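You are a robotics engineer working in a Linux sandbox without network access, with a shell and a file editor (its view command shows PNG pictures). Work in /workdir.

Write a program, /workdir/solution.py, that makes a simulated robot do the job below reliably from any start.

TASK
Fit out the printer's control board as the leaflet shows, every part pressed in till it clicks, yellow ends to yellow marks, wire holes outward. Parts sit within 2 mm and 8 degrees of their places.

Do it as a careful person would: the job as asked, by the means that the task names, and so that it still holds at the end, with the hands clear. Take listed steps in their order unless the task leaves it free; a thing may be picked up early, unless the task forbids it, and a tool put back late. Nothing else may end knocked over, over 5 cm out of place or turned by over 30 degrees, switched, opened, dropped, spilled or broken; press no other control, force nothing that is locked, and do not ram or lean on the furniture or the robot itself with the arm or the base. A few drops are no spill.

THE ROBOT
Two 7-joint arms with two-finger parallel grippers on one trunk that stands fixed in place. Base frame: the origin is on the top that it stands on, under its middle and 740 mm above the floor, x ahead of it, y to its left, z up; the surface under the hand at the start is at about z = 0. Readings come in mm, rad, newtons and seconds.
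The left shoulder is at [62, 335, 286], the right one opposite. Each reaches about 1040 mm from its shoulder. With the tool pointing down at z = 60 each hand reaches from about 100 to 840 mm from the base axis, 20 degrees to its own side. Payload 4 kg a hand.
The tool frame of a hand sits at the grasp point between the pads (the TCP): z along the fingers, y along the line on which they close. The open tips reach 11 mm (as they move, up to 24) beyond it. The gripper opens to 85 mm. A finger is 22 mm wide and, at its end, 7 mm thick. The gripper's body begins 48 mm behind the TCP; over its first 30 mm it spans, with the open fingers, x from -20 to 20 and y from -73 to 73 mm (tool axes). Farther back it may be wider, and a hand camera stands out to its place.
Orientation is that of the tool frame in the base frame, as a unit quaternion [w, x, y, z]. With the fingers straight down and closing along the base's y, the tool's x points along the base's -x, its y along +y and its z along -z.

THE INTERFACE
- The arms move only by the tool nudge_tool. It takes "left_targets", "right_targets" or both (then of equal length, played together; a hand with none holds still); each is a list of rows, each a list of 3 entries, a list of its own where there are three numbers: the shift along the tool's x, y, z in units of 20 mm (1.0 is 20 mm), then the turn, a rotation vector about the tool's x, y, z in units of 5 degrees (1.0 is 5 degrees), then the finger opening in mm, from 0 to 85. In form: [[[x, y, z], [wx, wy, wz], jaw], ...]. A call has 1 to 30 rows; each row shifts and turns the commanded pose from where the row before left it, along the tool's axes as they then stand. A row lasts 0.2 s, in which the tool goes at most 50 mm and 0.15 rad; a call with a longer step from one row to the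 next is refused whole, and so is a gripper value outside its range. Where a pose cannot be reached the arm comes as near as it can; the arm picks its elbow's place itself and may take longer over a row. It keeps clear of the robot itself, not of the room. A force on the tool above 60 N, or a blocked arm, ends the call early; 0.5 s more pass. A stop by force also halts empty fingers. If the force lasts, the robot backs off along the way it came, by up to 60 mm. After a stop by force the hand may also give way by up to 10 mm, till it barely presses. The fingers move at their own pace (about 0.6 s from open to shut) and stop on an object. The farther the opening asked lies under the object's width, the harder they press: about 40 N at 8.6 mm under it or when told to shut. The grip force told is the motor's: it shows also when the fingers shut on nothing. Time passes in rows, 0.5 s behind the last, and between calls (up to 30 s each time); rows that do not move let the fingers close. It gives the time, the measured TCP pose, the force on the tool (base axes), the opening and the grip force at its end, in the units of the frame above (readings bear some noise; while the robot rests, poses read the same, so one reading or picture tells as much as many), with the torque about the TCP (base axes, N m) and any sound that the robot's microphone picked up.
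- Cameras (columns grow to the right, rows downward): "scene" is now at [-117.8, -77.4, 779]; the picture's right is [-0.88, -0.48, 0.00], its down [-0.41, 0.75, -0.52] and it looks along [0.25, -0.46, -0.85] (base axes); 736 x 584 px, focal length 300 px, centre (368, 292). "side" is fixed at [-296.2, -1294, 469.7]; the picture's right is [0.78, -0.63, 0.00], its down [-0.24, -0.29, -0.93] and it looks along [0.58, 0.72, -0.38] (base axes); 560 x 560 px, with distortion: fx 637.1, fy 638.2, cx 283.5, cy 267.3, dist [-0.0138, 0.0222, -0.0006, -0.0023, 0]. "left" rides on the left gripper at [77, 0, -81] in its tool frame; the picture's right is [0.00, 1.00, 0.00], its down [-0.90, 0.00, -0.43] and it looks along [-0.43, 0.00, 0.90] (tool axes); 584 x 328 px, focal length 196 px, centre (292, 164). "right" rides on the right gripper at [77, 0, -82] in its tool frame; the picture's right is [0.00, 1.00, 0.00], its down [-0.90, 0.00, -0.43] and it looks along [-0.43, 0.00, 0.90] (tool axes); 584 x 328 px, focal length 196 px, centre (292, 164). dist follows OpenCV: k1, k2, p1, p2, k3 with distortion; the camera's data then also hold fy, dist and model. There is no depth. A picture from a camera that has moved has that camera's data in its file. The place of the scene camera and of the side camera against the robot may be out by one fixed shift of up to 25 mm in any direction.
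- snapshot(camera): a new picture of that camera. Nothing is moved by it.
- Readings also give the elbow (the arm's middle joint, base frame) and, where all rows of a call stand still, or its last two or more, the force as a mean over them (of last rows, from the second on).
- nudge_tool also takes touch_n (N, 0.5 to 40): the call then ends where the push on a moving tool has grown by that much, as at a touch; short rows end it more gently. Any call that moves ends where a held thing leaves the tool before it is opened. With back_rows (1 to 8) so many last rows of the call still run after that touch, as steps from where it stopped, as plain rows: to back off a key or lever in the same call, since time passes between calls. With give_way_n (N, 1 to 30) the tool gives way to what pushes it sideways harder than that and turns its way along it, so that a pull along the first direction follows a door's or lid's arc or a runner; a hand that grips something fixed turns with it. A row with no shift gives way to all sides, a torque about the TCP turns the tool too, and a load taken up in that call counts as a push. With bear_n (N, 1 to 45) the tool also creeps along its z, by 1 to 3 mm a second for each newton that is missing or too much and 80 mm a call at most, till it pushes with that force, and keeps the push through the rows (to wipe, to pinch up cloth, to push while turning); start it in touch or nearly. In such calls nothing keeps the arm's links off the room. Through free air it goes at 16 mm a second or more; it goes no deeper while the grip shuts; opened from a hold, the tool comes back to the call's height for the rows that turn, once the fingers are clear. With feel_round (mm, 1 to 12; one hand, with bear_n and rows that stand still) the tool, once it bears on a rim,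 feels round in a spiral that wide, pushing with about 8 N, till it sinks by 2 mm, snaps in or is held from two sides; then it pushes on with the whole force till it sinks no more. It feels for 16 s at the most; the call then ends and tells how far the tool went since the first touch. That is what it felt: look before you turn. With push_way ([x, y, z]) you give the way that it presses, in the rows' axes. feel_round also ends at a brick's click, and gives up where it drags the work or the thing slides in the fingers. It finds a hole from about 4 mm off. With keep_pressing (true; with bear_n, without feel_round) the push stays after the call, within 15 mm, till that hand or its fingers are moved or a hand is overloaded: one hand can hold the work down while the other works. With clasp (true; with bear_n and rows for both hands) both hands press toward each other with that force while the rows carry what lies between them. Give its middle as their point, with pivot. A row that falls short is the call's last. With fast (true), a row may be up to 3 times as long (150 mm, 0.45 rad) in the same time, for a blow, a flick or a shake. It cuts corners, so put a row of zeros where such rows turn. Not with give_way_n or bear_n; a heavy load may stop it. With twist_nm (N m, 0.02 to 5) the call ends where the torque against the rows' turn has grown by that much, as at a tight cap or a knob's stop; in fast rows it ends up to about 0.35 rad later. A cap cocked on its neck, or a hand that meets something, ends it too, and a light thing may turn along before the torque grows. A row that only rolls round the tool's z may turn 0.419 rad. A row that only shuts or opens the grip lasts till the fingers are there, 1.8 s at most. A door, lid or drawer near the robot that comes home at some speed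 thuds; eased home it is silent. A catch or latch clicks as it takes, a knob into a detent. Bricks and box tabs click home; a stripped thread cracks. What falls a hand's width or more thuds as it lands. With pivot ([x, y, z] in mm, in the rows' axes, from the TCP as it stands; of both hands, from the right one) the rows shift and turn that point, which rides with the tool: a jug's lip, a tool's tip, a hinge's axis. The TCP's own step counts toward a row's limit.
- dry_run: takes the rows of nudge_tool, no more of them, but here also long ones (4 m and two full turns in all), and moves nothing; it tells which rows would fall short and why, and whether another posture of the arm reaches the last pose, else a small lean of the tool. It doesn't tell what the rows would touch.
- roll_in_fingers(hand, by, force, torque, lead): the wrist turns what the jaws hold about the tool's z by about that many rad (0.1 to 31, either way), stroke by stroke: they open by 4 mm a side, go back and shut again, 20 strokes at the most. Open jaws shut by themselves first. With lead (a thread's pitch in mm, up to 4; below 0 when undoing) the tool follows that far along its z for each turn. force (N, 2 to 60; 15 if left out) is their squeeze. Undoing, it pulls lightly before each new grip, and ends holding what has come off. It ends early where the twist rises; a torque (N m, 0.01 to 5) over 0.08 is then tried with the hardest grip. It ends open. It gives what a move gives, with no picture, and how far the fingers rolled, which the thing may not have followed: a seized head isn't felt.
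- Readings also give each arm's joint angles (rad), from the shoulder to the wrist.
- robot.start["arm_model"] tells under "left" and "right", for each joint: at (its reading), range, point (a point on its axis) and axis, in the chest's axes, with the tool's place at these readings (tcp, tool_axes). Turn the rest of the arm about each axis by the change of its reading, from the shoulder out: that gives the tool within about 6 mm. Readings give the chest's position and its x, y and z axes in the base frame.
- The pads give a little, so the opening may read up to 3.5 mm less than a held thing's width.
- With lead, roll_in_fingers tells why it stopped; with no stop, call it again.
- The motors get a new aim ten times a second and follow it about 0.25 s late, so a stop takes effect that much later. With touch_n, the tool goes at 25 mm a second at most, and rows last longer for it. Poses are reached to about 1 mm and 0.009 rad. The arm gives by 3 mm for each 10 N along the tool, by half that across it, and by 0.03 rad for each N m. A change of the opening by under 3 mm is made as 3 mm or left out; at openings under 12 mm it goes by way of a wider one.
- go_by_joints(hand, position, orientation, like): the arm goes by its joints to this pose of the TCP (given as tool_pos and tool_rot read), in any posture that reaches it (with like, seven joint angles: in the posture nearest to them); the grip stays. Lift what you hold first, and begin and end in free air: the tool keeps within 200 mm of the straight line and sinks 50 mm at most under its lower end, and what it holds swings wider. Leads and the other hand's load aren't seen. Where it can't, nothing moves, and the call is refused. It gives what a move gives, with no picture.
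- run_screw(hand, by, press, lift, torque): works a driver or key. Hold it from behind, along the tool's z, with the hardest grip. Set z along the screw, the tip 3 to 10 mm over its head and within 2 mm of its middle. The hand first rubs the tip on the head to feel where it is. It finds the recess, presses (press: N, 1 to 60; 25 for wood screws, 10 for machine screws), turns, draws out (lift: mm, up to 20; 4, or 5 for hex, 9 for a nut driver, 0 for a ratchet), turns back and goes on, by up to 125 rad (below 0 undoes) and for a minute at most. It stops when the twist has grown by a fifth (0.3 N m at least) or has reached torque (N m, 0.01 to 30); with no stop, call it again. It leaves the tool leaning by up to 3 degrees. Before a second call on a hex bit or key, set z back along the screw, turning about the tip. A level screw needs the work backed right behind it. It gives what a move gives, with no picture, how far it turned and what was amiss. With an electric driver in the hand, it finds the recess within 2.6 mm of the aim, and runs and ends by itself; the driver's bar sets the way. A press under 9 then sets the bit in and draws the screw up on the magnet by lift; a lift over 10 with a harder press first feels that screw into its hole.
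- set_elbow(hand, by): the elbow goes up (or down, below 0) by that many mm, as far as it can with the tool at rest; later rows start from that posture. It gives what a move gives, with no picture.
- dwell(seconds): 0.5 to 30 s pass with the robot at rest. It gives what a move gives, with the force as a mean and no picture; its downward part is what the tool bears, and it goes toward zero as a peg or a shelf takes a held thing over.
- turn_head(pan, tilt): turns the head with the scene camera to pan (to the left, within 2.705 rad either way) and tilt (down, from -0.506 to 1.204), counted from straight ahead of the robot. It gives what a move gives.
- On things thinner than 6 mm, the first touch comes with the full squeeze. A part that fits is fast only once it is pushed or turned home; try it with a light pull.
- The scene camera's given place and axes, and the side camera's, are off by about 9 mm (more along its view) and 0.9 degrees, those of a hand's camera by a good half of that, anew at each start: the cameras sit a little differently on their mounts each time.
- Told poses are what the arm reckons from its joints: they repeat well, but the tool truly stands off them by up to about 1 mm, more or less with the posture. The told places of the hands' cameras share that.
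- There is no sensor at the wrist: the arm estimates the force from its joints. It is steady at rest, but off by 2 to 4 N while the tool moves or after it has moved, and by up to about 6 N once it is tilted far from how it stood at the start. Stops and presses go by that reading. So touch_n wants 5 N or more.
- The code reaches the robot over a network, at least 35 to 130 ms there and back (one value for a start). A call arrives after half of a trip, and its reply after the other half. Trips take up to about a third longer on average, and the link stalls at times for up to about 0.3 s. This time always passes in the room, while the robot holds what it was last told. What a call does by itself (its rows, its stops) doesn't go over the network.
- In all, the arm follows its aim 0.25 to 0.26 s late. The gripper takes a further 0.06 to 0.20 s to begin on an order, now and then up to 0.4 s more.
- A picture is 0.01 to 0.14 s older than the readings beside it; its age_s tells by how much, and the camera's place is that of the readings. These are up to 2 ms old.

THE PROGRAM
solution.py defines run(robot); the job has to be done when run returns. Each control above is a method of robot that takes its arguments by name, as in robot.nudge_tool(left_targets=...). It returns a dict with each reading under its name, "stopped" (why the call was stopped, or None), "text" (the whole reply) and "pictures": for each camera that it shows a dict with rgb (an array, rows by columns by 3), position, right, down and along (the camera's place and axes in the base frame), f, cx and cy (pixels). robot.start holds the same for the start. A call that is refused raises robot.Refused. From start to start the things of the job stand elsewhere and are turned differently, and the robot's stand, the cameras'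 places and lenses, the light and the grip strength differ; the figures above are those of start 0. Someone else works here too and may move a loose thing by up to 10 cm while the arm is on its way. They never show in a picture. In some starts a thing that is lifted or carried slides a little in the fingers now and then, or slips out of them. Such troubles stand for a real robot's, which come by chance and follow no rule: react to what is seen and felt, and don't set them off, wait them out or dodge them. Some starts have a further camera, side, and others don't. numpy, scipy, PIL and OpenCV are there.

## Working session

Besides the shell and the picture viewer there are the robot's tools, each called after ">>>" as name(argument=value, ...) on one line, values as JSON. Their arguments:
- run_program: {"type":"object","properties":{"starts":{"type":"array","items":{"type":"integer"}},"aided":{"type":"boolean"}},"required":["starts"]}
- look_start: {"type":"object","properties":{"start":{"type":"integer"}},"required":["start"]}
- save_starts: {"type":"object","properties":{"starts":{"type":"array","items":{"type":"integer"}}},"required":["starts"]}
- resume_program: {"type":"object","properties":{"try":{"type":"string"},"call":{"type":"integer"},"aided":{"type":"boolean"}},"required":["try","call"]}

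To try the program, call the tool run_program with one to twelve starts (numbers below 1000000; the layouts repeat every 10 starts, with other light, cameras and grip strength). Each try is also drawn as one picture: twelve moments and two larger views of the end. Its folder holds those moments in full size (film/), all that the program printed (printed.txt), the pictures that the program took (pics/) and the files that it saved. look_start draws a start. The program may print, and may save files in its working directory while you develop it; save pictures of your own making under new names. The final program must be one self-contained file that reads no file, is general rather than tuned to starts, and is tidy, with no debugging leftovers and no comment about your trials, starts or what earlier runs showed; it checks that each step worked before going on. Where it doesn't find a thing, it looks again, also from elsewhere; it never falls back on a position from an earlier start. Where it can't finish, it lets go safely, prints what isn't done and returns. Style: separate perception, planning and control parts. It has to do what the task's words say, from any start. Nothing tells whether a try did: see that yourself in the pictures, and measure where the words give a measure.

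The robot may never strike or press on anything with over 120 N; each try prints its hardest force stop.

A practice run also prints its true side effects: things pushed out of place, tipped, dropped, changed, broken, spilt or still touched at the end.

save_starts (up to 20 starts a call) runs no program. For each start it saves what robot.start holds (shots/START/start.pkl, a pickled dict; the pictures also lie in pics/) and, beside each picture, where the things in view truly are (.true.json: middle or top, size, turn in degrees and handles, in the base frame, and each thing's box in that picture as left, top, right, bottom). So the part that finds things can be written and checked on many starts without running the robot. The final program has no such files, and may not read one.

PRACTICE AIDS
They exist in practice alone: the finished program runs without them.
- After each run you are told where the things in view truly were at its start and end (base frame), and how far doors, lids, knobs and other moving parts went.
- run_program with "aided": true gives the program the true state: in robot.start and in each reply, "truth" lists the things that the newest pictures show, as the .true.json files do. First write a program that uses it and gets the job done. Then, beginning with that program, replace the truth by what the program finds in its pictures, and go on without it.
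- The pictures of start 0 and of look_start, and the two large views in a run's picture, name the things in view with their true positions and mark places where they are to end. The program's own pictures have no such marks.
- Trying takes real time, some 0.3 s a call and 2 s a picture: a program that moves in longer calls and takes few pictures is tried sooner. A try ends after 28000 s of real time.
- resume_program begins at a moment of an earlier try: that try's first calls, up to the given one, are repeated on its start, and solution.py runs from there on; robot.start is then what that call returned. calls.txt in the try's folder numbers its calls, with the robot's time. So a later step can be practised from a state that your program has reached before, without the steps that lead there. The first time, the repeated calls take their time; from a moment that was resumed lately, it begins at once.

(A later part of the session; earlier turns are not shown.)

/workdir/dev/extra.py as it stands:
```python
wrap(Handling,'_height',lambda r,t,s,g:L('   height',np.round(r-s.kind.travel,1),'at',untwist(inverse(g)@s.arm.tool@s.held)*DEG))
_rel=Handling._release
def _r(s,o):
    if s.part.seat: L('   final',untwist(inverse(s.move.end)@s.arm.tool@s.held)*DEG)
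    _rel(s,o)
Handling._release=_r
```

View /workdir/pics/m.png

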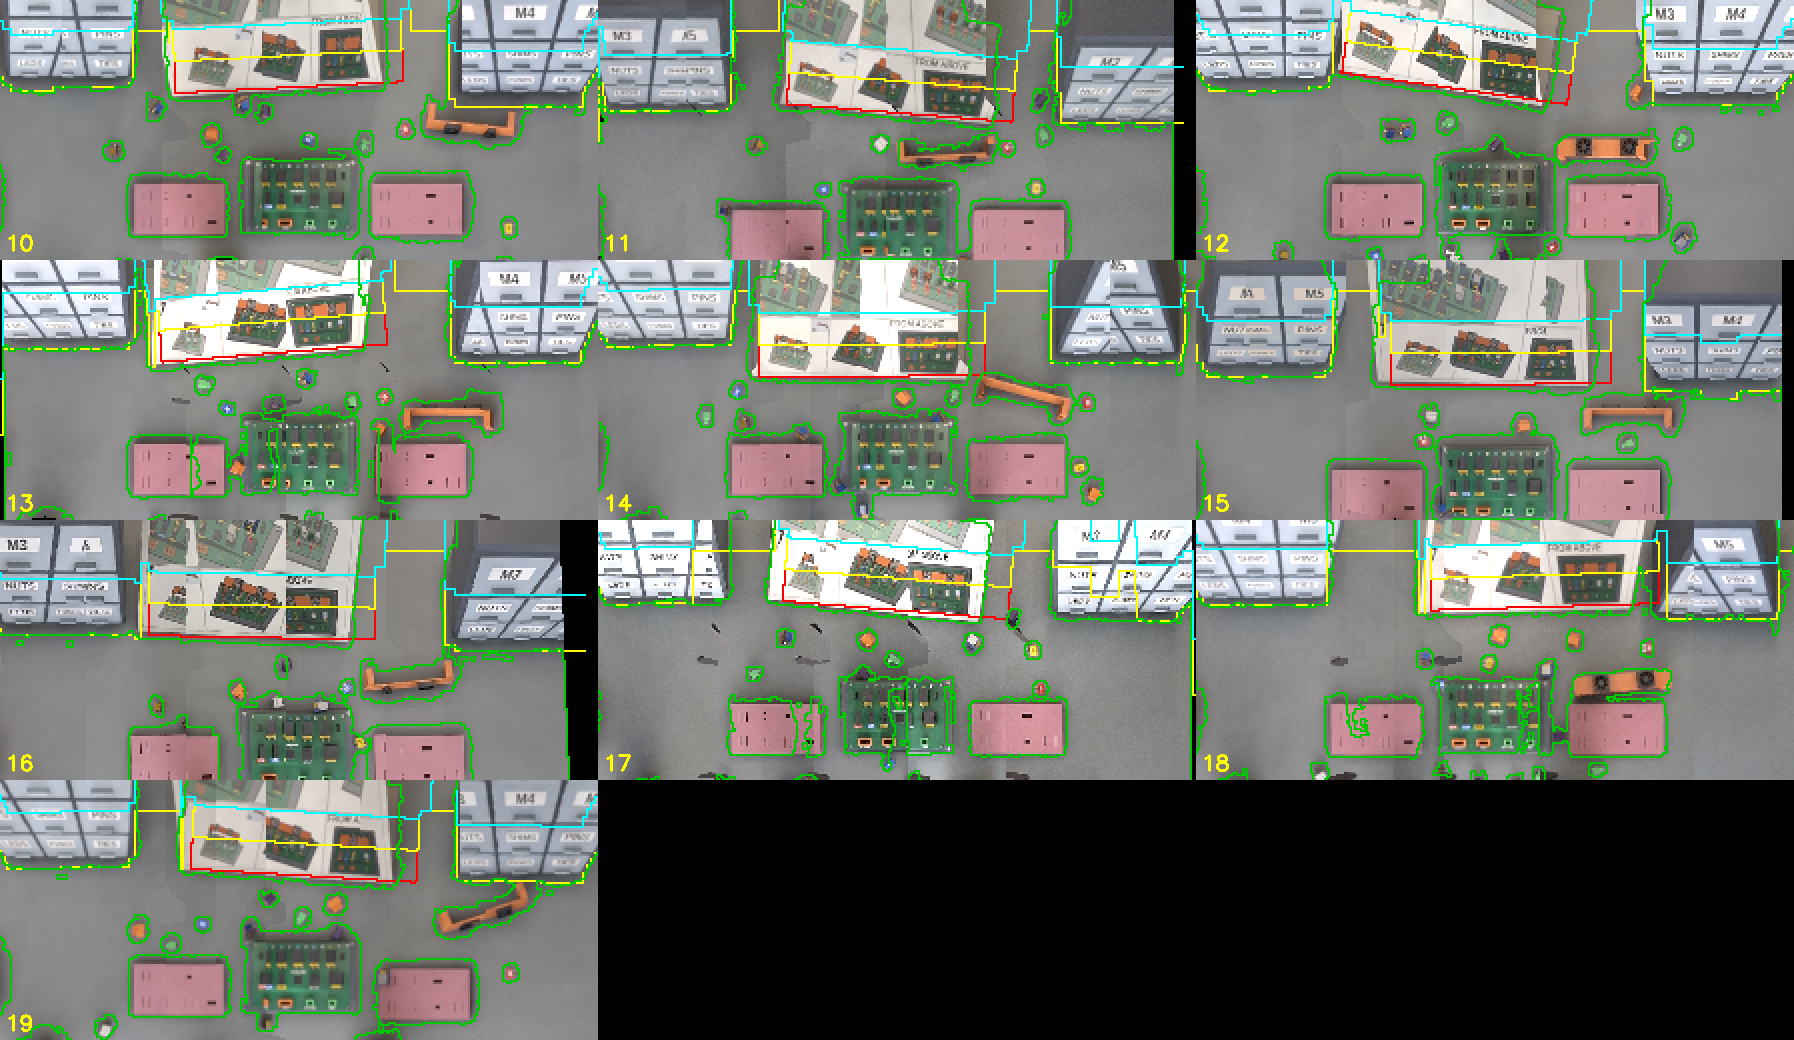

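```bash
cd /workdir; wc -l src/* dev/hook.py dev/extra.py; cat src/a_base.py src/b_shapes.py src/b_things.py
```

```text
    83 src/a_base.py
   115 src/b_shapes.py
   198 src/b_things.py
   242 src/c_fit.py
    71 src/d_camera.py
   213 src/e_scene.py
   335 src/e_things.py
   330 src/f_plan.py
   124 src/g_grasp.py
   263 src/g_moves.py
    73 src/g_views.py
   205 src/h_control.py
   215 src/i_scout.py
   237 src/j_work.py
    88 dev/hook.py
     6 dev/extra.py
  2798 total
"""Fits out the printer's control board: drivers, fuses, relay, radio, terminal blocks, fan bridge.

Parts of the program, in order: geometry, shapes of the things, perception, planning, control.
Lengths are in mm. A pose is a 4x4 matrix; a part's own z points up when it sits on the board.
"""
import contextlib
import functools
import itertools
from dataclasses import dataclass, field, replace

import cv2
import numpy as np
from scipy import ndimage
from scipy.optimize import least_squares
from scipy.spatial import ConvexHull
from scipy.spatial.transform import Rotation

# ======================================================================================
# Geometry
# ======================================================================================

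EX, EY, EZ = np.eye(3)


def pose(rot=None, pos=(0, 0, 0)):
    out = np.eye(4)
    if rot is not None:
        out[:3, :3] = rot
    out[:3, 3] = pos
    return out


def shift(x, y=None, z=None):
    return pose(pos=x if y is None else (x, y, z))


def turn(axis, degrees):
    return pose(Rotation.from_rotvec(np.asarray(axis, float) * np.radians(degrees)).as_matrix())


def inverse(t):
    return pose(t[:3, :3].T, -t[:3, :3].T @ t[:3, 3])


def apply(t, points):
    return np.asarray(points) @ t[:3, :3].T + t[:3, 3]


def twist(v):
    """The pose of a small motion: a shift, then a rotation vector."""
    return pose(Rotation.from_rotvec(v[3:]).as_matrix(), v[:3])


def untwist(t):
    return np.r_[t[:3, 3], Rotation.from_matrix(t[:3, :3]).as_rotvec()]


def apart(a, b):
    """Distance in mm and angle in degrees between two poses."""
    v = untwist(inverse(a) @ b)
    return np.linalg.norm(v[:3]), np.degrees(np.linalg.norm(v[3:]))


def blend(a, b, share):
    rot = Rotation.from_matrix(a[:3, :3].T @ b[:3, :3]).as_rotvec()
    return pose(a[:3, :3] @ Rotation.from_rotvec(rot * share).as_matrix(),
                a[:3, 3] + share * (b[:3, 3] - a[:3, 3]))


def straight(a, b, step=45.0):
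    """Poses along the straight way from a to b, `step` mm or its like in turn apart."""
    mm, degrees = apart(a, b)
    count = int(max(mm, degrees * 5.6) / step) + 1
    return [blend(a, b, (i + 1) / count) for i in range(count)]


def unit(v):
    return v / np.linalg.norm(v)


def tool_pointing(azimuth, lean):
    """Tool with its camera on the side `azimuth`; lean > 0 tips the wrist toward the camera."""
    return turn(EZ, azimuth) @ turn(EY, lean) @ turn(EX, 180)


# ======================================================================================
# Shapes of the things
# ======================================================================================

# Colour against the bench top's grey, least and most brightness, most white sheen.
PALETTE = {
    'any': ((1.0, 1.0, 1.0), 0.0, 3.0, 0.0),
    'pcb': ((0.42, 0.85, 0.55), 0.4, 1.4, 0.4),
    'black': ((0.5, 0.5, 0.5), 0.1, 1.5, 0.0),
    'hole': ((0.2, 0.2, 0.2), 0.1, 2.5, 0.0),
    'metal': ((1.4, 1.4, 1.4), 0.22, 2.0, 0.0),
    'white': ((1.8, 1.75, 1.65), 0.3, 1.8, 0.0),
    'print': ((1.2, 1.17, 1.1), 0.3, 2.2, 0.0),
    'yellow': ((1.8, 1.5, 0.3), 0.5, 1.3, 0.5),
    'gold': ((1.5, 1.1, 0.3), 0.3, 1.8, 0.4),
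    'red': ((1.6, 0.3, 0.25), 0.5, 1.4, 0.6),
    'blue': ((0.35, 0.65, 1.5), 0.5, 1.4, 0.6),
    'navy': ((0.25, 0.5, 1.0), 0.25, 2.8, 0.3),
    'purple': ((0.65, 0.35, 0.95), 0.35, 1.4, 0.3),
    'orange': ((1.9, 1.0, 0.45), 0.4, 1.3, 0.4),
    'green': ((0.8, 1.55, 0.8), 0.35, 1.3, 0.4),
    'pink': ((1.6, 1.0, 1.15), 0.35, 1.3, 0.2),
    'pins': ((1.1, 0.9, 0.55), 0.25, 2.4, 0.4),
}
MATERIAL = {name: i for i, name in enumerate(PALETTE)}
COLOURS = np.array([v[0] for v in PALETTE.values()], np.float32)
SHADES = np.array([v[1:] for v in PALETTE.values()], np.float32)
CORNER_BITS = np.array(list(itertools.product((0, 1), repeat=3)))
FACE_CORNERS = np.array([[0, 1, 3, 2], [4, 5, 7, 6], [0, 1, 5, 4], [2, 3, 7, 6], [0, 2, 6, 4], [1, 3, 7, 5]])


def nearest_shade(colours, materials):
    """The nearest look that a material can take, lit or shaded and with some sheen."""
    base, (least, most, sheen) = COLOURS[materials], np.moveaxis(SHADES[materials], -1, 0)
    tint = base - base.mean(-1, keepdims=True)
    scale = np.clip((colours * tint).sum(-1) / ((tint ** 2).sum(-1) + 1e-6), least, most)
    white = np.clip(colours.mean(-1) - scale * base.mean(-1), 0, sheen)[..., None]
    scale = np.clip(((colours - white) * base).sum(-1) / (base ** 2).sum(-1), least, most)
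    return scale[..., None] * base + white


@dataclass
class Box:
    """Middle in x and y, size in x and y, bottom and top. A box with a `face` is a print on it."""
    material: str
    x: float
    y: float
    dx: float
    dy: float
    z0: float
    z1: float
    bevel: float = 0.0
    taper: tuple = (0.0, 0.0, 0.0)
    face: int = None
    group: str = ''

    def hull(self, low, high):
        """Corner points of the box with its bevels and its pointed lower end."""
        if not self.bevel and not any(self.taper):
            return None
        points = []
        for bits in CORNER_BITS:
            corner, inward = np.where(bits, high, low), 1 - 2 * bits
            cuts = (1 - np.eye(3)) * self.bevel
            if any(self.taper) and not bits[2]:
                cuts = np.array([[*self.taper[:2], 0], [self.bevel, 0, self.taper[2]], [0, self.bevel, self.taper[2]]])
            points.extend(corner + inward * cuts)
        return np.array(points)


def mark(material, x, y, dx, dy, z, group=''):
    return Box(material, x, y, dx, dy, z, z + 0.01, face=5, group=group)


class Shape:
    """A rigid thing made of boxes that can be painted back to front."""

    def __init__(self, boxes):
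        self.boxes = boxes
        self.low = np.array([(b.x - b.dx / 2, b.y - b.dy / 2, b.z0) for b in boxes])
        self.high = np.array([(b.x + b.dx / 2, b.y + b.dy / 2, b.z1) for b in boxes])
        self.corners = np.where(CORNER_BITS, self.high[:, None], self.low[:, None])
        self.outline = np.where(CORNER_BITS, self.high.max(0), self.low.min(0))
        self.radius = np.linalg.norm(self.outline[-1] - self.outline[0]) / 2
        self.hulls = [b.hull(low, high) for b, low, high in zip(boxes, self.low, self.high)]
        self.has_face = np.array([[b.face in (None, face) for face in range(6)] for b in boxes])
        self.material = [MATERIAL[b.material] for b in boxes]
        names = [b.material + b.group for b in boxes]
        self.group = [names.index(name) for name in names]
        self.tree = self._split(np.arange(len(boxes)))

    def _split(self, members):
        if len(members) == 1:
            return int(members[0])
        best = None
        for axis in range(3):
            order = members[np.argsort(self.low[members, axis] + self.high[members, axis])]
            below = np.maximum.accumulate(self.high[order, axis])[:-1]
            above = np.minimum.accumulate(self.low[order, axis][::-1])[::-1][1:]
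            score = np.minimum(above - below + 1e-6, 0) - 1e-9 * np.abs(np.arange(len(below)) - len(below) / 2)
            i = int(score.argmax())
            if best is None or score[i] > best[0]:
                best = (score[i], axis, (above[i] + below[i]) / 2, order[:i + 1], order[i + 1:])
        return best[1], best[2], self._split(best[3]), self._split(best[4])

    def back_to_front(self, eye):
        stack = [self.tree]
        while stack:
            node = stack.pop()
            if isinstance(node, int):
                yield node
            else:
                stack.extend(node[2:] if eye[node[0]] < node[1] else node[:1:-1])


def pin_rows(y, length=6.0):
    boxes = []
    for side in (-y, y):
        boxes += [Box('black', 0, side, 20.2, 2.4, 0, 2.5)]
        boxes += [Box('pins', (i - 3.5) * 2.54, side, 0.64, 0.64, -length, 0) for i in range(8)]
    return boxes


def driver_shape(colour):
    return Shape([Box('purple', 0, 0, 20.2, 15.2, 2.5, 4.1), Box(colour, 2, 0, 12.9, 11, 4.1, 16),
                  Box('yellow', -7.7, 0, 4.2, 10, 4.1, 6.3)] + pin_rows(6.35))


def radio_shape():
    return Shape([Box('navy', 0, 0, 25.7, 24.2, 2.5, 4.2), Box('metal', 2.3, 0, 17, 16, 4.2, 10.2, bevel=0.4),
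                  Box('yellow', -10.6, 0, 4.4, 11.8, 4.2, 6.3)] + pin_rows(11))


def fuse_shape(colour):
    boxes = [Box(colour, 0, 0, 18.5, 4.3, 0, 11, bevel=0.3), Box(colour, 0, 0, 19, 5.6, 11, 13, bevel=0.3, group='cap')]
    for side in (-1, 1):
        boxes += [Box('metal', side * 4.6, 0, 5.2, 0.7, -6.5, 0, taper=(1, 0, 1)),
                  Box('any', 0, side * 2.155, 8, 0.01, 3, 8.5, face=2 + (side > 0))]
    return Shape(boxes)


def relay_shape():
    boxes = [Box('white', 0, 0, 19, 15.6, 0, 16, bevel=0.8)]
    for side in (-1, 1):
        boxes += [Box('metal', side * 6, 0, 0.8, 6, -6, 0, taper=(0, 1, 1)),
                  Box('print', 0, side * 7.805, 12.2, 0.01, 7.9, 10.1, face=2 + (side > 0))]
    return Shape(boxes)


def terminal_shape(colour, poles):
    width = 5.08 * poles
    boxes = [Box(colour, 0, 0, 13.6, width + 2.1, 0, 14, bevel=0.7),
             Box(colour, 0, 0, 6.7, width - 2, -8, 0, taper=(0.9, 0.9, 1.5), group='tongue')]
    for y in (np.arange(poles) - (poles - 1) / 2) * 5.08:
        boxes += [mark('any', 0, y, 3.6, 3.6, 14), Box('hole', -6.805, y, 0.01, 3.2, 2.9, 7.7, face=0)]
    return Shape(boxes)


def bridge_shape():
    boxes = [Box('orange', 0, 0, 32, 176.4, 28.2, 31.1, bevel=0.4)]
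    for side in (-1, 1):
        boxes += [Box('orange', 0, side * 82.2, 32, 12, 0, 28.2, group=f'leg{side}'),
                  Box('black', 0, side * 40, 30, 30, 31.1, 39, group=f'fan{side}'), mark('any', 0, side * 40, 26, 26, 39)]
    return Shape(boxes)


def board_shape():
    boxes = [Box('pcb', 0.2, 0, 123.5, 191.4, -1.6, 0), Box('any', -6.4, 0, 19, 19, 0, 1), mark('any', 8, 0, 6, 32, 0)]
    for y in (-60, -30, 0, 30, 60):
        boxes += [Box('black', 35.6, y, 23.2, 17.9, 0, 8.5, group=f'driver{y}'), mark('yellow', 21.5, y, 4.3, 16.1, 0, str(y)),
                  mark('any', 16.5, y, 3.6, 18, 0), mark('any', 52, y, 7, 10, 0), Box('any', 55, y - 15, 7, 7, 0, 7)]
        boxes += [mark('hole', 35.9, y + side, 18.5, 0.95, 8.5) for side in (-6.35, 6.35)]
    boxes += [Box('black', -4.1, -70, 23.8, 26.9, 0, 8.5, group='radio'), mark('yellow', -18.5, -70, 4.3, 16, 0)]
    boxes += [mark('hole', -4.1, -70 + side, 18.6, 0.95, 8.5) for side in (-11, 11)]
    boxes += [Box('black', -6, -30, 21.9, 17.9, 0, 8, group='relay'), mark('any', -20.5, -30, 5, 18, 0)]
    boxes += [mark('hole', -6 + side, -30, 0.95, 6.2, 8) for side in (-6, 6)]
    for y, colour in ((30, 'yellow'), (54, 'blue'), (78, 'red')):
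        boxes += [Box('black', -4.1, y, 21.6, 9, 0, 8.9, group=colour), mark(colour, -20.2, y, 6.5, 15.1, 0, 'label'),
                  mark('any', -20.2, y, 3, 10, 0.01)]
        boxes += [mark('hole', -4.1 + side, y, 5.3, 0.9, 8.9) for side in (-4.6, 4.6)]
    for y, colour, width in ((-62, 'green', 13.3), (-22, 'green', 13.3), (22, 'orange', 23.4), (66, 'orange', 23.4)):
        boxes += [Box(colour, -48, y, 12, width, 0, 10, group=str(y)), mark('hole', -48, y, 7.05, width - 5.1, 10, str(y)),
                  mark('any', -58, y, 4, 22, 0)]
    for side in (-1, 1):
        boxes += [Box('black', 35.9, side * 84.1, 11.6, 6.5, 0, 9, group=f'post{side}')]
        boxes += [Box('any', x, side * 91, 6, 6, 0, 2) for x in (-58, 58)]
    return Shape(boxes)


BOARD = board_shape()
PLATE = Shape([Box('black', 0, 0, 150, 220, -25.6, -17.6)]
              + [Box('gold', x, y, 7, 7, -17.6, -1.6) for x in (-58, 58) for y in (-91, 91)])
HOLDER = Shape([Box('pink', 0, 0, 96, 180, 0, 13), mark('any', 0, 0, 80, 166, 13)])


@dataclass(eq=False)
class Handle:
    """A block of a part that the fingers can close on, along one of the part's axes."""
    axis: int
    low: tuple
    high: tuple

    def __post_init__(self):
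        self.middle = (np.array(self.low) + self.high) / 2
        self.width = self.high[self.axis] - self.low[self.axis]


def handles(axes, half_x, half_y, z0, z1, x=0.0, y=0.0):
    return [Handle('xyz'.index(a), (x - half_x, y - half_y, z0), (x + half_x, y + half_y, z1)) for a in axes]


@dataclass(eq=False)
class Kind:
    """A sort of part. Its frame is that of its seat on the board; `travel` is how far it goes into it."""
    name: str
    shape: Shape
    colour: str
    handles: list
    travel: float
    reversible: bool = False

    def __post_init__(self):
        shape = self.shape
        self.body = Shape([box for box in shape.boxes if box.z1 > 0])
        self.middle, self.top = shape.outline.mean(0), shape.outline[-1, 2]
        volumes = np.prod(shape.high - shape.low, axis=1)
        self.weight_at = volumes @ (shape.low + shape.high) / 2 / volumes.sum()
        points = np.vstack([corners if hull is None else hull for corners, hull, volume
                            in zip(shape.corners, shape.hulls, volumes) if volume > 1.5])
        self.hull = points[ConvexHull(points).vertices]
        self.rests, self.steady_rests = [], []
        for down in np.unique(ConvexHull(self.hull).equations[:, :3].round(3), axis=0):
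            rest = self.set_down(pose(Rotation.align_vectors([-EZ], [down])[0].as_matrix()))
            steadiness = self._tipping_angle(rest)
            if steadiness > 6 and all(rest[2, :3] @ other[2, :3] < 0.996 for other in self.rests):
                self.rests.append(rest)
                self.steady_rests += [rest] * (steadiness > 20)

    def _tipping_angle(self, rest):
        points, weight = apply(rest, self.hull), apply(rest, self.weight_at)
        foot = cv2.convexHull(points[points[:, 2] < 0.1, :2].astype(np.float32))
        return float(np.degrees(np.arctan2(cv2.pointPolygonTest(foot, weight[:2].tolist(), True), weight[2])))

    def set_down(self, at):
        """The pose moved so that the part's middle is over the origin and it touches z = 0."""
        at = pose(at[:3, :3])
        x, y, _ = apply(at, self.middle)
        return shift(-x, -y, -apply(at, self.hull)[:, 2].min()) @ at

    def balls(self):
        """The part as a few balls, in its own frame."""
        half = self.shape.outline[-1] - self.middle
        count = int(np.ceil(half[1] / 16))
        ys = (2 * np.arange(count) + 1 - count) * half[1] / count
        return np.array([(*(self.middle + y * EY), np.linalg.norm(half / (1, count, 1))) for y in ys])


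def driver_kind(name, colour):
    return Kind(name, driver_shape(colour), colour, handles('xy', 6.45, 5.5, 4.1, 16, x=2) + handles('xy', 10.1, 7.6, 0, 4.1), 6)


def fuse_kind(name, colour):
    return Kind(name, fuse_shape(colour), colour, handles('x', 9.4, 2.15, 0, 13) + handles('y', 9.25, 2.5, 0, 13), 6.5, True)


def terminal_kind(name, colour, poles):
    return Kind(name, terminal_shape(colour, poles), colour, handles('xy', 6.8, 2.54 * poles + 1.05, 0, 14), 8)


STEPPER = driver_kind('stepper driver', 'navy')
EXTRUDER = driver_kind('extruder driver', 'gold')
FUSE_20, FUSE_15, FUSE_10 = fuse_kind('20 A fuse', 'yellow'), fuse_kind('15 A fuse', 'blue'), fuse_kind('10 A fuse', 'red')
RELAY = Kind('relay', relay_shape(), 'white', handles('xy', 9.5, 7.8, 0, 16), 6, True)
RADIO = Kind('radio module', radio_shape(), 'navy', handles('xy', 8.5, 8, 4.2, 10.2, x=2.3) + handles('xy', 12.85, 12.2, 0, 4.2), 6)
NARROW = terminal_kind('narrow terminal block', 'green', 2)
WIDE = terminal_kind('wide terminal block', 'orange', 4)
BRIDGE = Kind('fan bridge', bridge_shape(), 'orange',
              handles('x', 16, 14, 28.2, 31.1) + handles('y', 16, 6, 0, 28, y=82.2) + handles('y', 16, 6, 0, 28, y=-82.2), 9, True)
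KINDS = (STEPPER, EXTRUDER, FUSE_20, FUSE_15, FUSE_10, RELAY, RADIO, NARROW, WIDE, BRIDGE)


@dataclass(eq=False)
class Seat:
    """A place on the board, and the step of the leaflet that fills it."""
    step: int
    label: str
    kind: Kind
    place: tuple
    filled: bool = False

    @property
    def pose(self):
        return shift(self.place)


@functools.lru_cache(maxsize=8)
def board_with(seats):
    """The board's shape with the parts of these seats in them."""
    return Shape(BOARD.boxes + [replace(box, x=box.x + x, y=box.y + y, z0=box.z0 + z, z1=box.z1 + z, group=box.group + seat.label)
                                for seat in seats for x, y, z in [seat.place] for box in seat.kind.body.boxes])


def leaflet_seats():
    seats = [Seat(2, label, STEPPER, (35.9, y, 8.5)) for label, y in (('X', 60), ('Y', 30), ('Z1', 0), ('Z2', -30))]
    seats += [Seat(2, 'E', EXTRUDER, (35.9, -60, 8.5))]
    seats += [Seat(3, label, kind, (-4.1, y, 8.9))
              for label, kind, y in (('20A', FUSE_20, 30), ('15A', FUSE_15, 54), ('10A', FUSE_10, 78))]
    seats += [Seat(4, 'RELAY', RELAY, (-6, -30, 8)), Seat(5, 'RADIO', RADIO, (-4.1, -70, 8.5))]
    seats += [Seat(6, label, kind, (-48, y, 10))
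              for label, kind, y in (('FAN', NARROW, -62), ('HOT END', NARROW, -22), ('BED', WIDE, 22), ('POWER', WIDE, 66))]
    return seats + [Seat(7, 'FANS', BRIDGE, (35.9, 0, 0))]
```

```bash
cd /workdir; cat src/e_scene.py
```

```text
# ======================================================================================
# Perception: the bench top, the furniture, the holders and the board
# ======================================================================================

STEP = 4.0
XS, YS = np.arange(-100, 640, STEP), np.arange(-1100, 1100, STEP)
GRID = np.dstack([*np.meshgrid(XS, YS), np.zeros((len(YS), len(XS)))])
BOARD_HEIGHT, CABINET_TOP, FURNITURE_TOP, WORK_SPAN = 25.6, 190.0, 280.0, 540.0


def from_above(view, mask, z=0.0):
    """A mask laid onto the level plane at height z; zero where the picture doesn't show that plane."""
    points = GRID + z * EZ
    pixels = view.project(points).astype(np.float32)
    pixels[apply(inverse(view.camera), points)[..., 2] < 20] = -9
    return cv2.remap((mask * view.free).astype(np.float32), pixels, None, cv2.INTER_LINEAR)


def votes(views, test, z):
    """For each cell of the plane, the share of the views of it in which its colour passes the test."""
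    passed = sum(from_above(view, test(view.rgb), z) for view in views)
    return passed / (sum(from_above(view, 1, z) for view in views) + 0.1)


def cover(view, outlines, margin=0):
    """Mask of what convex things, given by their corners, cover in the picture."""
    mask = np.zeros(view.rgb.shape[:2], np.uint8)
    for corners in outlines:
        if apply(inverse(view.camera), corners)[:, 2].max() > 5:
            cv2.fillConvexPoly(mask, cv2.convexHull(np.rint(view.project(corners).clip(-3e4, 3e4)).astype(np.int32)), 1)
    return grown(mask, margin)


def grown(mask, margin):
    return cv2.dilate(mask.astype(np.uint8), np.ones((2 * margin + 1,) * 2, np.uint8)) > 0


def opened(mask, size):
    return ndimage.binary_opening(mask, np.ones((size, size), bool))


def colourfulness(rgb):
    return np.ptp(rgb, axis=-1) / (rgb.mean(-1) + 0.25)


def is_pink(rgb):
    r, g, b = np.moveaxis(rgb, -1, 0)
    return (r > 1.3 * g) & (r < 2.3 * g) & (b > 1.03 * g) & (r > 1.12 * b)


def is_orange(rgb):
    r, g, b = np.moveaxis(rgb, -1, 0)
    return (r > 1.35 * g) & (g > 1.3 * b)


def is_white(rgb):
    return (rgb.min(-1) > 1.3) & (rgb[..., 2] < 1.1 * rgb[..., 0])


def bare_top(view):
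    """Mask of the bare bench top: the even grey that runs on from the open zone before the robot."""
    soft = smooth(view.rgb, 1.0)
    level = np.log(soft + 0.1)
    slope = np.hypot(cv2.Sobel(level, cv2.CV_32F, 1, 0), cv2.Sobel(level, cv2.CV_32F, 0, 1)).max(-1) / 8
    grey = (colourfulness(soft) < 0.18) & (view.free > 0)
    if not grey.any():
        return grey
    even = grey & (slope < max(0.018, 2.6 * np.median(slope[grey])))
    count, labels = cv2.connectedComponents(opened(even, 3).astype(np.uint8), connectivity=4)
    keep = np.bincount(labels[in_open_zone(view)], minlength=count) > 300
    keep[0] = False
    return grown(keep[labels], 1) & grey


def board_outline(views, yaws):
    """Where the circuit board's green lies best in the views, as a pose that may be off by half a turn."""
    green, white = votes(views, is_board_green, BOARD_HEIGHT), votes(views, is_white, BOARD_HEIGHT)
    around = np.dstack([*np.meshgrid(*[np.arange(-38, 39) * STEP] * 2), np.zeros((77, 77))])
    best = (-np.inf, None)
    for yaw in yaws:
        beyond = (np.abs(apply(turn(EZ, -yaw), around)) - BOARD.high[0])[..., :2].max(-1)
        inside, ring = ((m / m.sum()).astype(np.float32) for m in (beyond < 0, (beyond > 0) & (beyond < 24)))
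        score = cv2.filter2D(green, -1, inside - ring) - cv2.filter2D(white, -1, ring)
        cell = np.unravel_index(score.argmax(), score.shape)
        best = max(best, (score[cell], shift(GRID[cell] + BOARD_HEIGHT * EZ) @ turn(EZ, yaw)), key=lambda b: b[0])
    return best[1] if best[0] > 0.25 else None


def find_board(views):
    """The board's pose from far views of the whole bench, or None."""
    outline = board_outline(views, range(0, 180, 4))
    if outline is None:
        return None
    view = max(views, key=lambda v: (v.shows(apply(outline, BOARD.outline)).sum(), -np.linalg.norm((v.camera - outline)[:3, 3])))
    outline = board_outline([view], [np.degrees(untwist(outline)[5])]) if len(views) > 1 else outline
    fits = [fit_pose(BOARD, at, [view], [2, 1, 0.5], held_near(at, 8, (1, 1, 4)), true_colours=True)
            for at in (outline, outline @ turn(EZ, 180))]
    return min(fits, key=lambda fit: fit[2][0].mean_cost())[0]


def board_in_view(view, board):
    """The best fit of the board to one view whose camera is not well known, and the weight that it deserves."""
    outline = board_outline([view], [np.degrees(untwist(board)[5])])
    starts = [at for at in (board, outline) if at is not None and apart(at, board)[0] < 45]
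    rough = [fit_pose(BOARD, at, [view], [3, 1.5], held_near(at, 15, (1, 1, 2)), true_colours=True) for at in starts]
    at = min(rough, key=lambda fit: fit[2][0].mean_cost())[0]
    at, info, _ = fit_pose(BOARD, at, [view], [0.7, 0], held_near(at, 15, (1, 1, 2)))
    return at, np.linalg.cholesky(info / 2 + info.T / 2 + 1e-6 * np.eye(6)).T / 1.5


def calibrate(views, board, board_doubt):
    """From views of the board by one hand: its camera's mount, the board's pose and the camera's blur."""
    seen = [(view, *board_in_view(view, board)) for view in views]
    level = shift(*board[:2, 3], BOARD_HEIGHT) @ turn(EZ, np.degrees(untwist(board)[5]))
    doubts = np.r_[8, 8, 8, 0.01, 0.01, 0.01, board_doubt, board_doubt, 0.15, 0.002, 0.002, board_doubt / 150]

    def misfit(x):
        mount, at = CAMERA_MOUNT @ twist(x[:6]), level @ twist(x[6:])
        return np.concatenate([x / doubts] + [weight @ untwist(inverse(view.tool @ mount @ inverse(view.camera) @ fit) @ at)
                                              for view, fit, weight in seen])
    x = least_squares(misfit, np.zeros(12), x_scale=doubts, loss='cauchy', f_scale=4).x

    def blur_cost(blur):
        return sum(Comparison(replace(view, blur=blur), view.window(apply(at, BOARD.outline), 4), [(BOARD, at)]).cost()
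                   for view, at, _ in seen[:2])
    return CAMERA_MOUNT @ twist(x[:6]), level @ twist(x[6:]), min((0.45, 0.6, 0.8, 1.0, 1.25, 1.6), key=blur_cost)


def find_holders(views):
    """Poses of the pink parts holders."""
    pink = opened(votes(views, is_pink, HOLDER.high[0, 2]) > 0.55, 3)
    count, labels, stats, _ = cv2.connectedComponentsWithStats(grown(pink, 1).astype(np.uint8))
    holders = []
    for label in range(1, count):
        if stats[label, cv2.CC_STAT_AREA] * STEP ** 2 > 8000:
            (x, y), (w, h), angle = cv2.minAreaRect(GRID[(labels == label) & pink][:, :2].astype(np.float32))
            at = shift(x, y, 0) @ turn(EZ, angle + 90 * (w > h))
            near = [view for view in views if view.shows(apply(at, HOLDER.outline)).sum() >= 3]
            holders.append(fit_pose(HOLDER, at, near, [3, 1.5, 0.7], held_near(at, (8, 8, 0.3), (0.1, 0.1, 5)))[0])
    return holders


class TopMap:
    """Which cells of the bench top have been seen bare, and where furniture stands on the rest."""

    def __init__(self):
        self.seen, self.bare, self.green, self.orange = np.zeros((4, *GRID.shape[:2]), bool)

    def add(self, view, bare):
        self.seen |= from_above(view, 1) > 0.9
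        self.bare |= from_above(view, bare) > 0.9
        self.green |= from_above(view, is_board_green(view.rgb)) > 0.5
        self.orange |= from_above(view, is_orange(view.rgb)) > 0.5

    def spots(self, middle):
        """Points near the middle with bare top all round them."""
        near = (GRID[..., 0] > 40) & (GRID[..., 0] < 460) & (np.abs(GRID[..., 1] - middle) < 420)
        return GRID[::6, ::6][(~grown(~self.bare, 6) & near)[::6, ::6]][:, :2]

    def unseen(self, middle):
        """Points of the work area that no view has shown."""
        near = (GRID[..., 0] > OPEN_ZONE[0]) & (GRID[..., 0] < 480) & (np.abs(GRID[..., 1] - middle) < WORK_SPAN)
        return GRID[opened(~self.seen & near, 3)]

    def furniture(self, low_things):
        """Solids for all that is not bare or known to be low: a slope for the leaflet, upright blocks for the rest."""
        unknown = ~self.bare & (GRID[..., 0] > OPEN_ZONE[1] - 40)
        unknown[unknown] = low_things.clearance(np.c_[GRID[unknown], np.zeros(unknown.sum())] + (0, 0, 4, 0)) > 6
        upright, solids = np.ones(len(YS), bool), Solids()
        leaflet = self._leaflet(self._front(unknown))
        if leaflet:
            at, half = leaflet
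            upright = np.abs(YS - at[1, 3]) > half + 8
            solids += Solids.block((0, -half, 0), (160, half, 320), at @ turn(EY, 30))
            solids += Solids.block((150, -half - 20, 0), (320, half + 20, FURNITURE_TOP), at)
        front, start = self._front(unknown & ~grown(self.orange, 3)), 0
        for row in range(1, len(YS) + 1):
            if row == len(YS) or upright[row] != upright[start] or np.ptp(front[start:row + 1]) > 2 * STEP:
                if upright[start]:
                    solids += stepped_block(front[start:row].min() - 6, YS[start] - STEP, YS[row - 1] + STEP)
                start = row
        return solids

    @staticmethod
    def _front(unknown):
        """For each row of cells, how far ahead the first wide thing begins."""
        return XS[opened(unknown | (XS >= XS[-15]), 15).argmax(1)]

    def _leaflet(self, front):
        """The pose and half the length of the straight foot line under the leaflet's green pictures, or None."""
        behind = GRID[..., 0] - front[:, None]
        pictures = ndimage.uniform_filter1d((self.green & (behind > 0) & (behind < 160)).any(1) * 1.0, 101)
        if pictures.max() < 0.35:
            return None
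        middle = np.median(YS[pictures > 0.9 * pictures.max()])
        near, best = np.abs(YS - middle) < 170, (0, None)
        for slope, x in itertools.product(np.arange(-0.3, 0.3, 0.01), np.arange(front[near].min(), front[near].min() + 60, 2)):
            off = front - x - slope * (YS - middle)
            best = max(best, ((np.abs(off[near]) < 4).sum() - (off[near] < -8).sum(), (slope, x, off)), key=lambda b: b[0])
        if best[0] < 0.3 * near.sum():
            return None
        slope, x, off = best[1]
        labels, _ = ndimage.label(near | (np.abs(off) < 12))
        first, last = YS[(labels == labels[near][0]) & (np.abs(YS - middle) < 270)][[0, -1]]
        y = (first + last) / 2
        return shift(x + slope * (y - middle), y, 0) @ turn(EZ, -np.degrees(np.arctan(slope))), (last - first) / 2 + 12


def stepped_block(front, y0, y1):
    """Room for a drawer cabinet from `front` on, and for something taller that leans back."""
    return Solids.block((front, y0, 0), (900, y1, CABINET_TOP)) + Solids.block((front + 110, y0, 0), (900, y1, FURNITURE_TOP))
```

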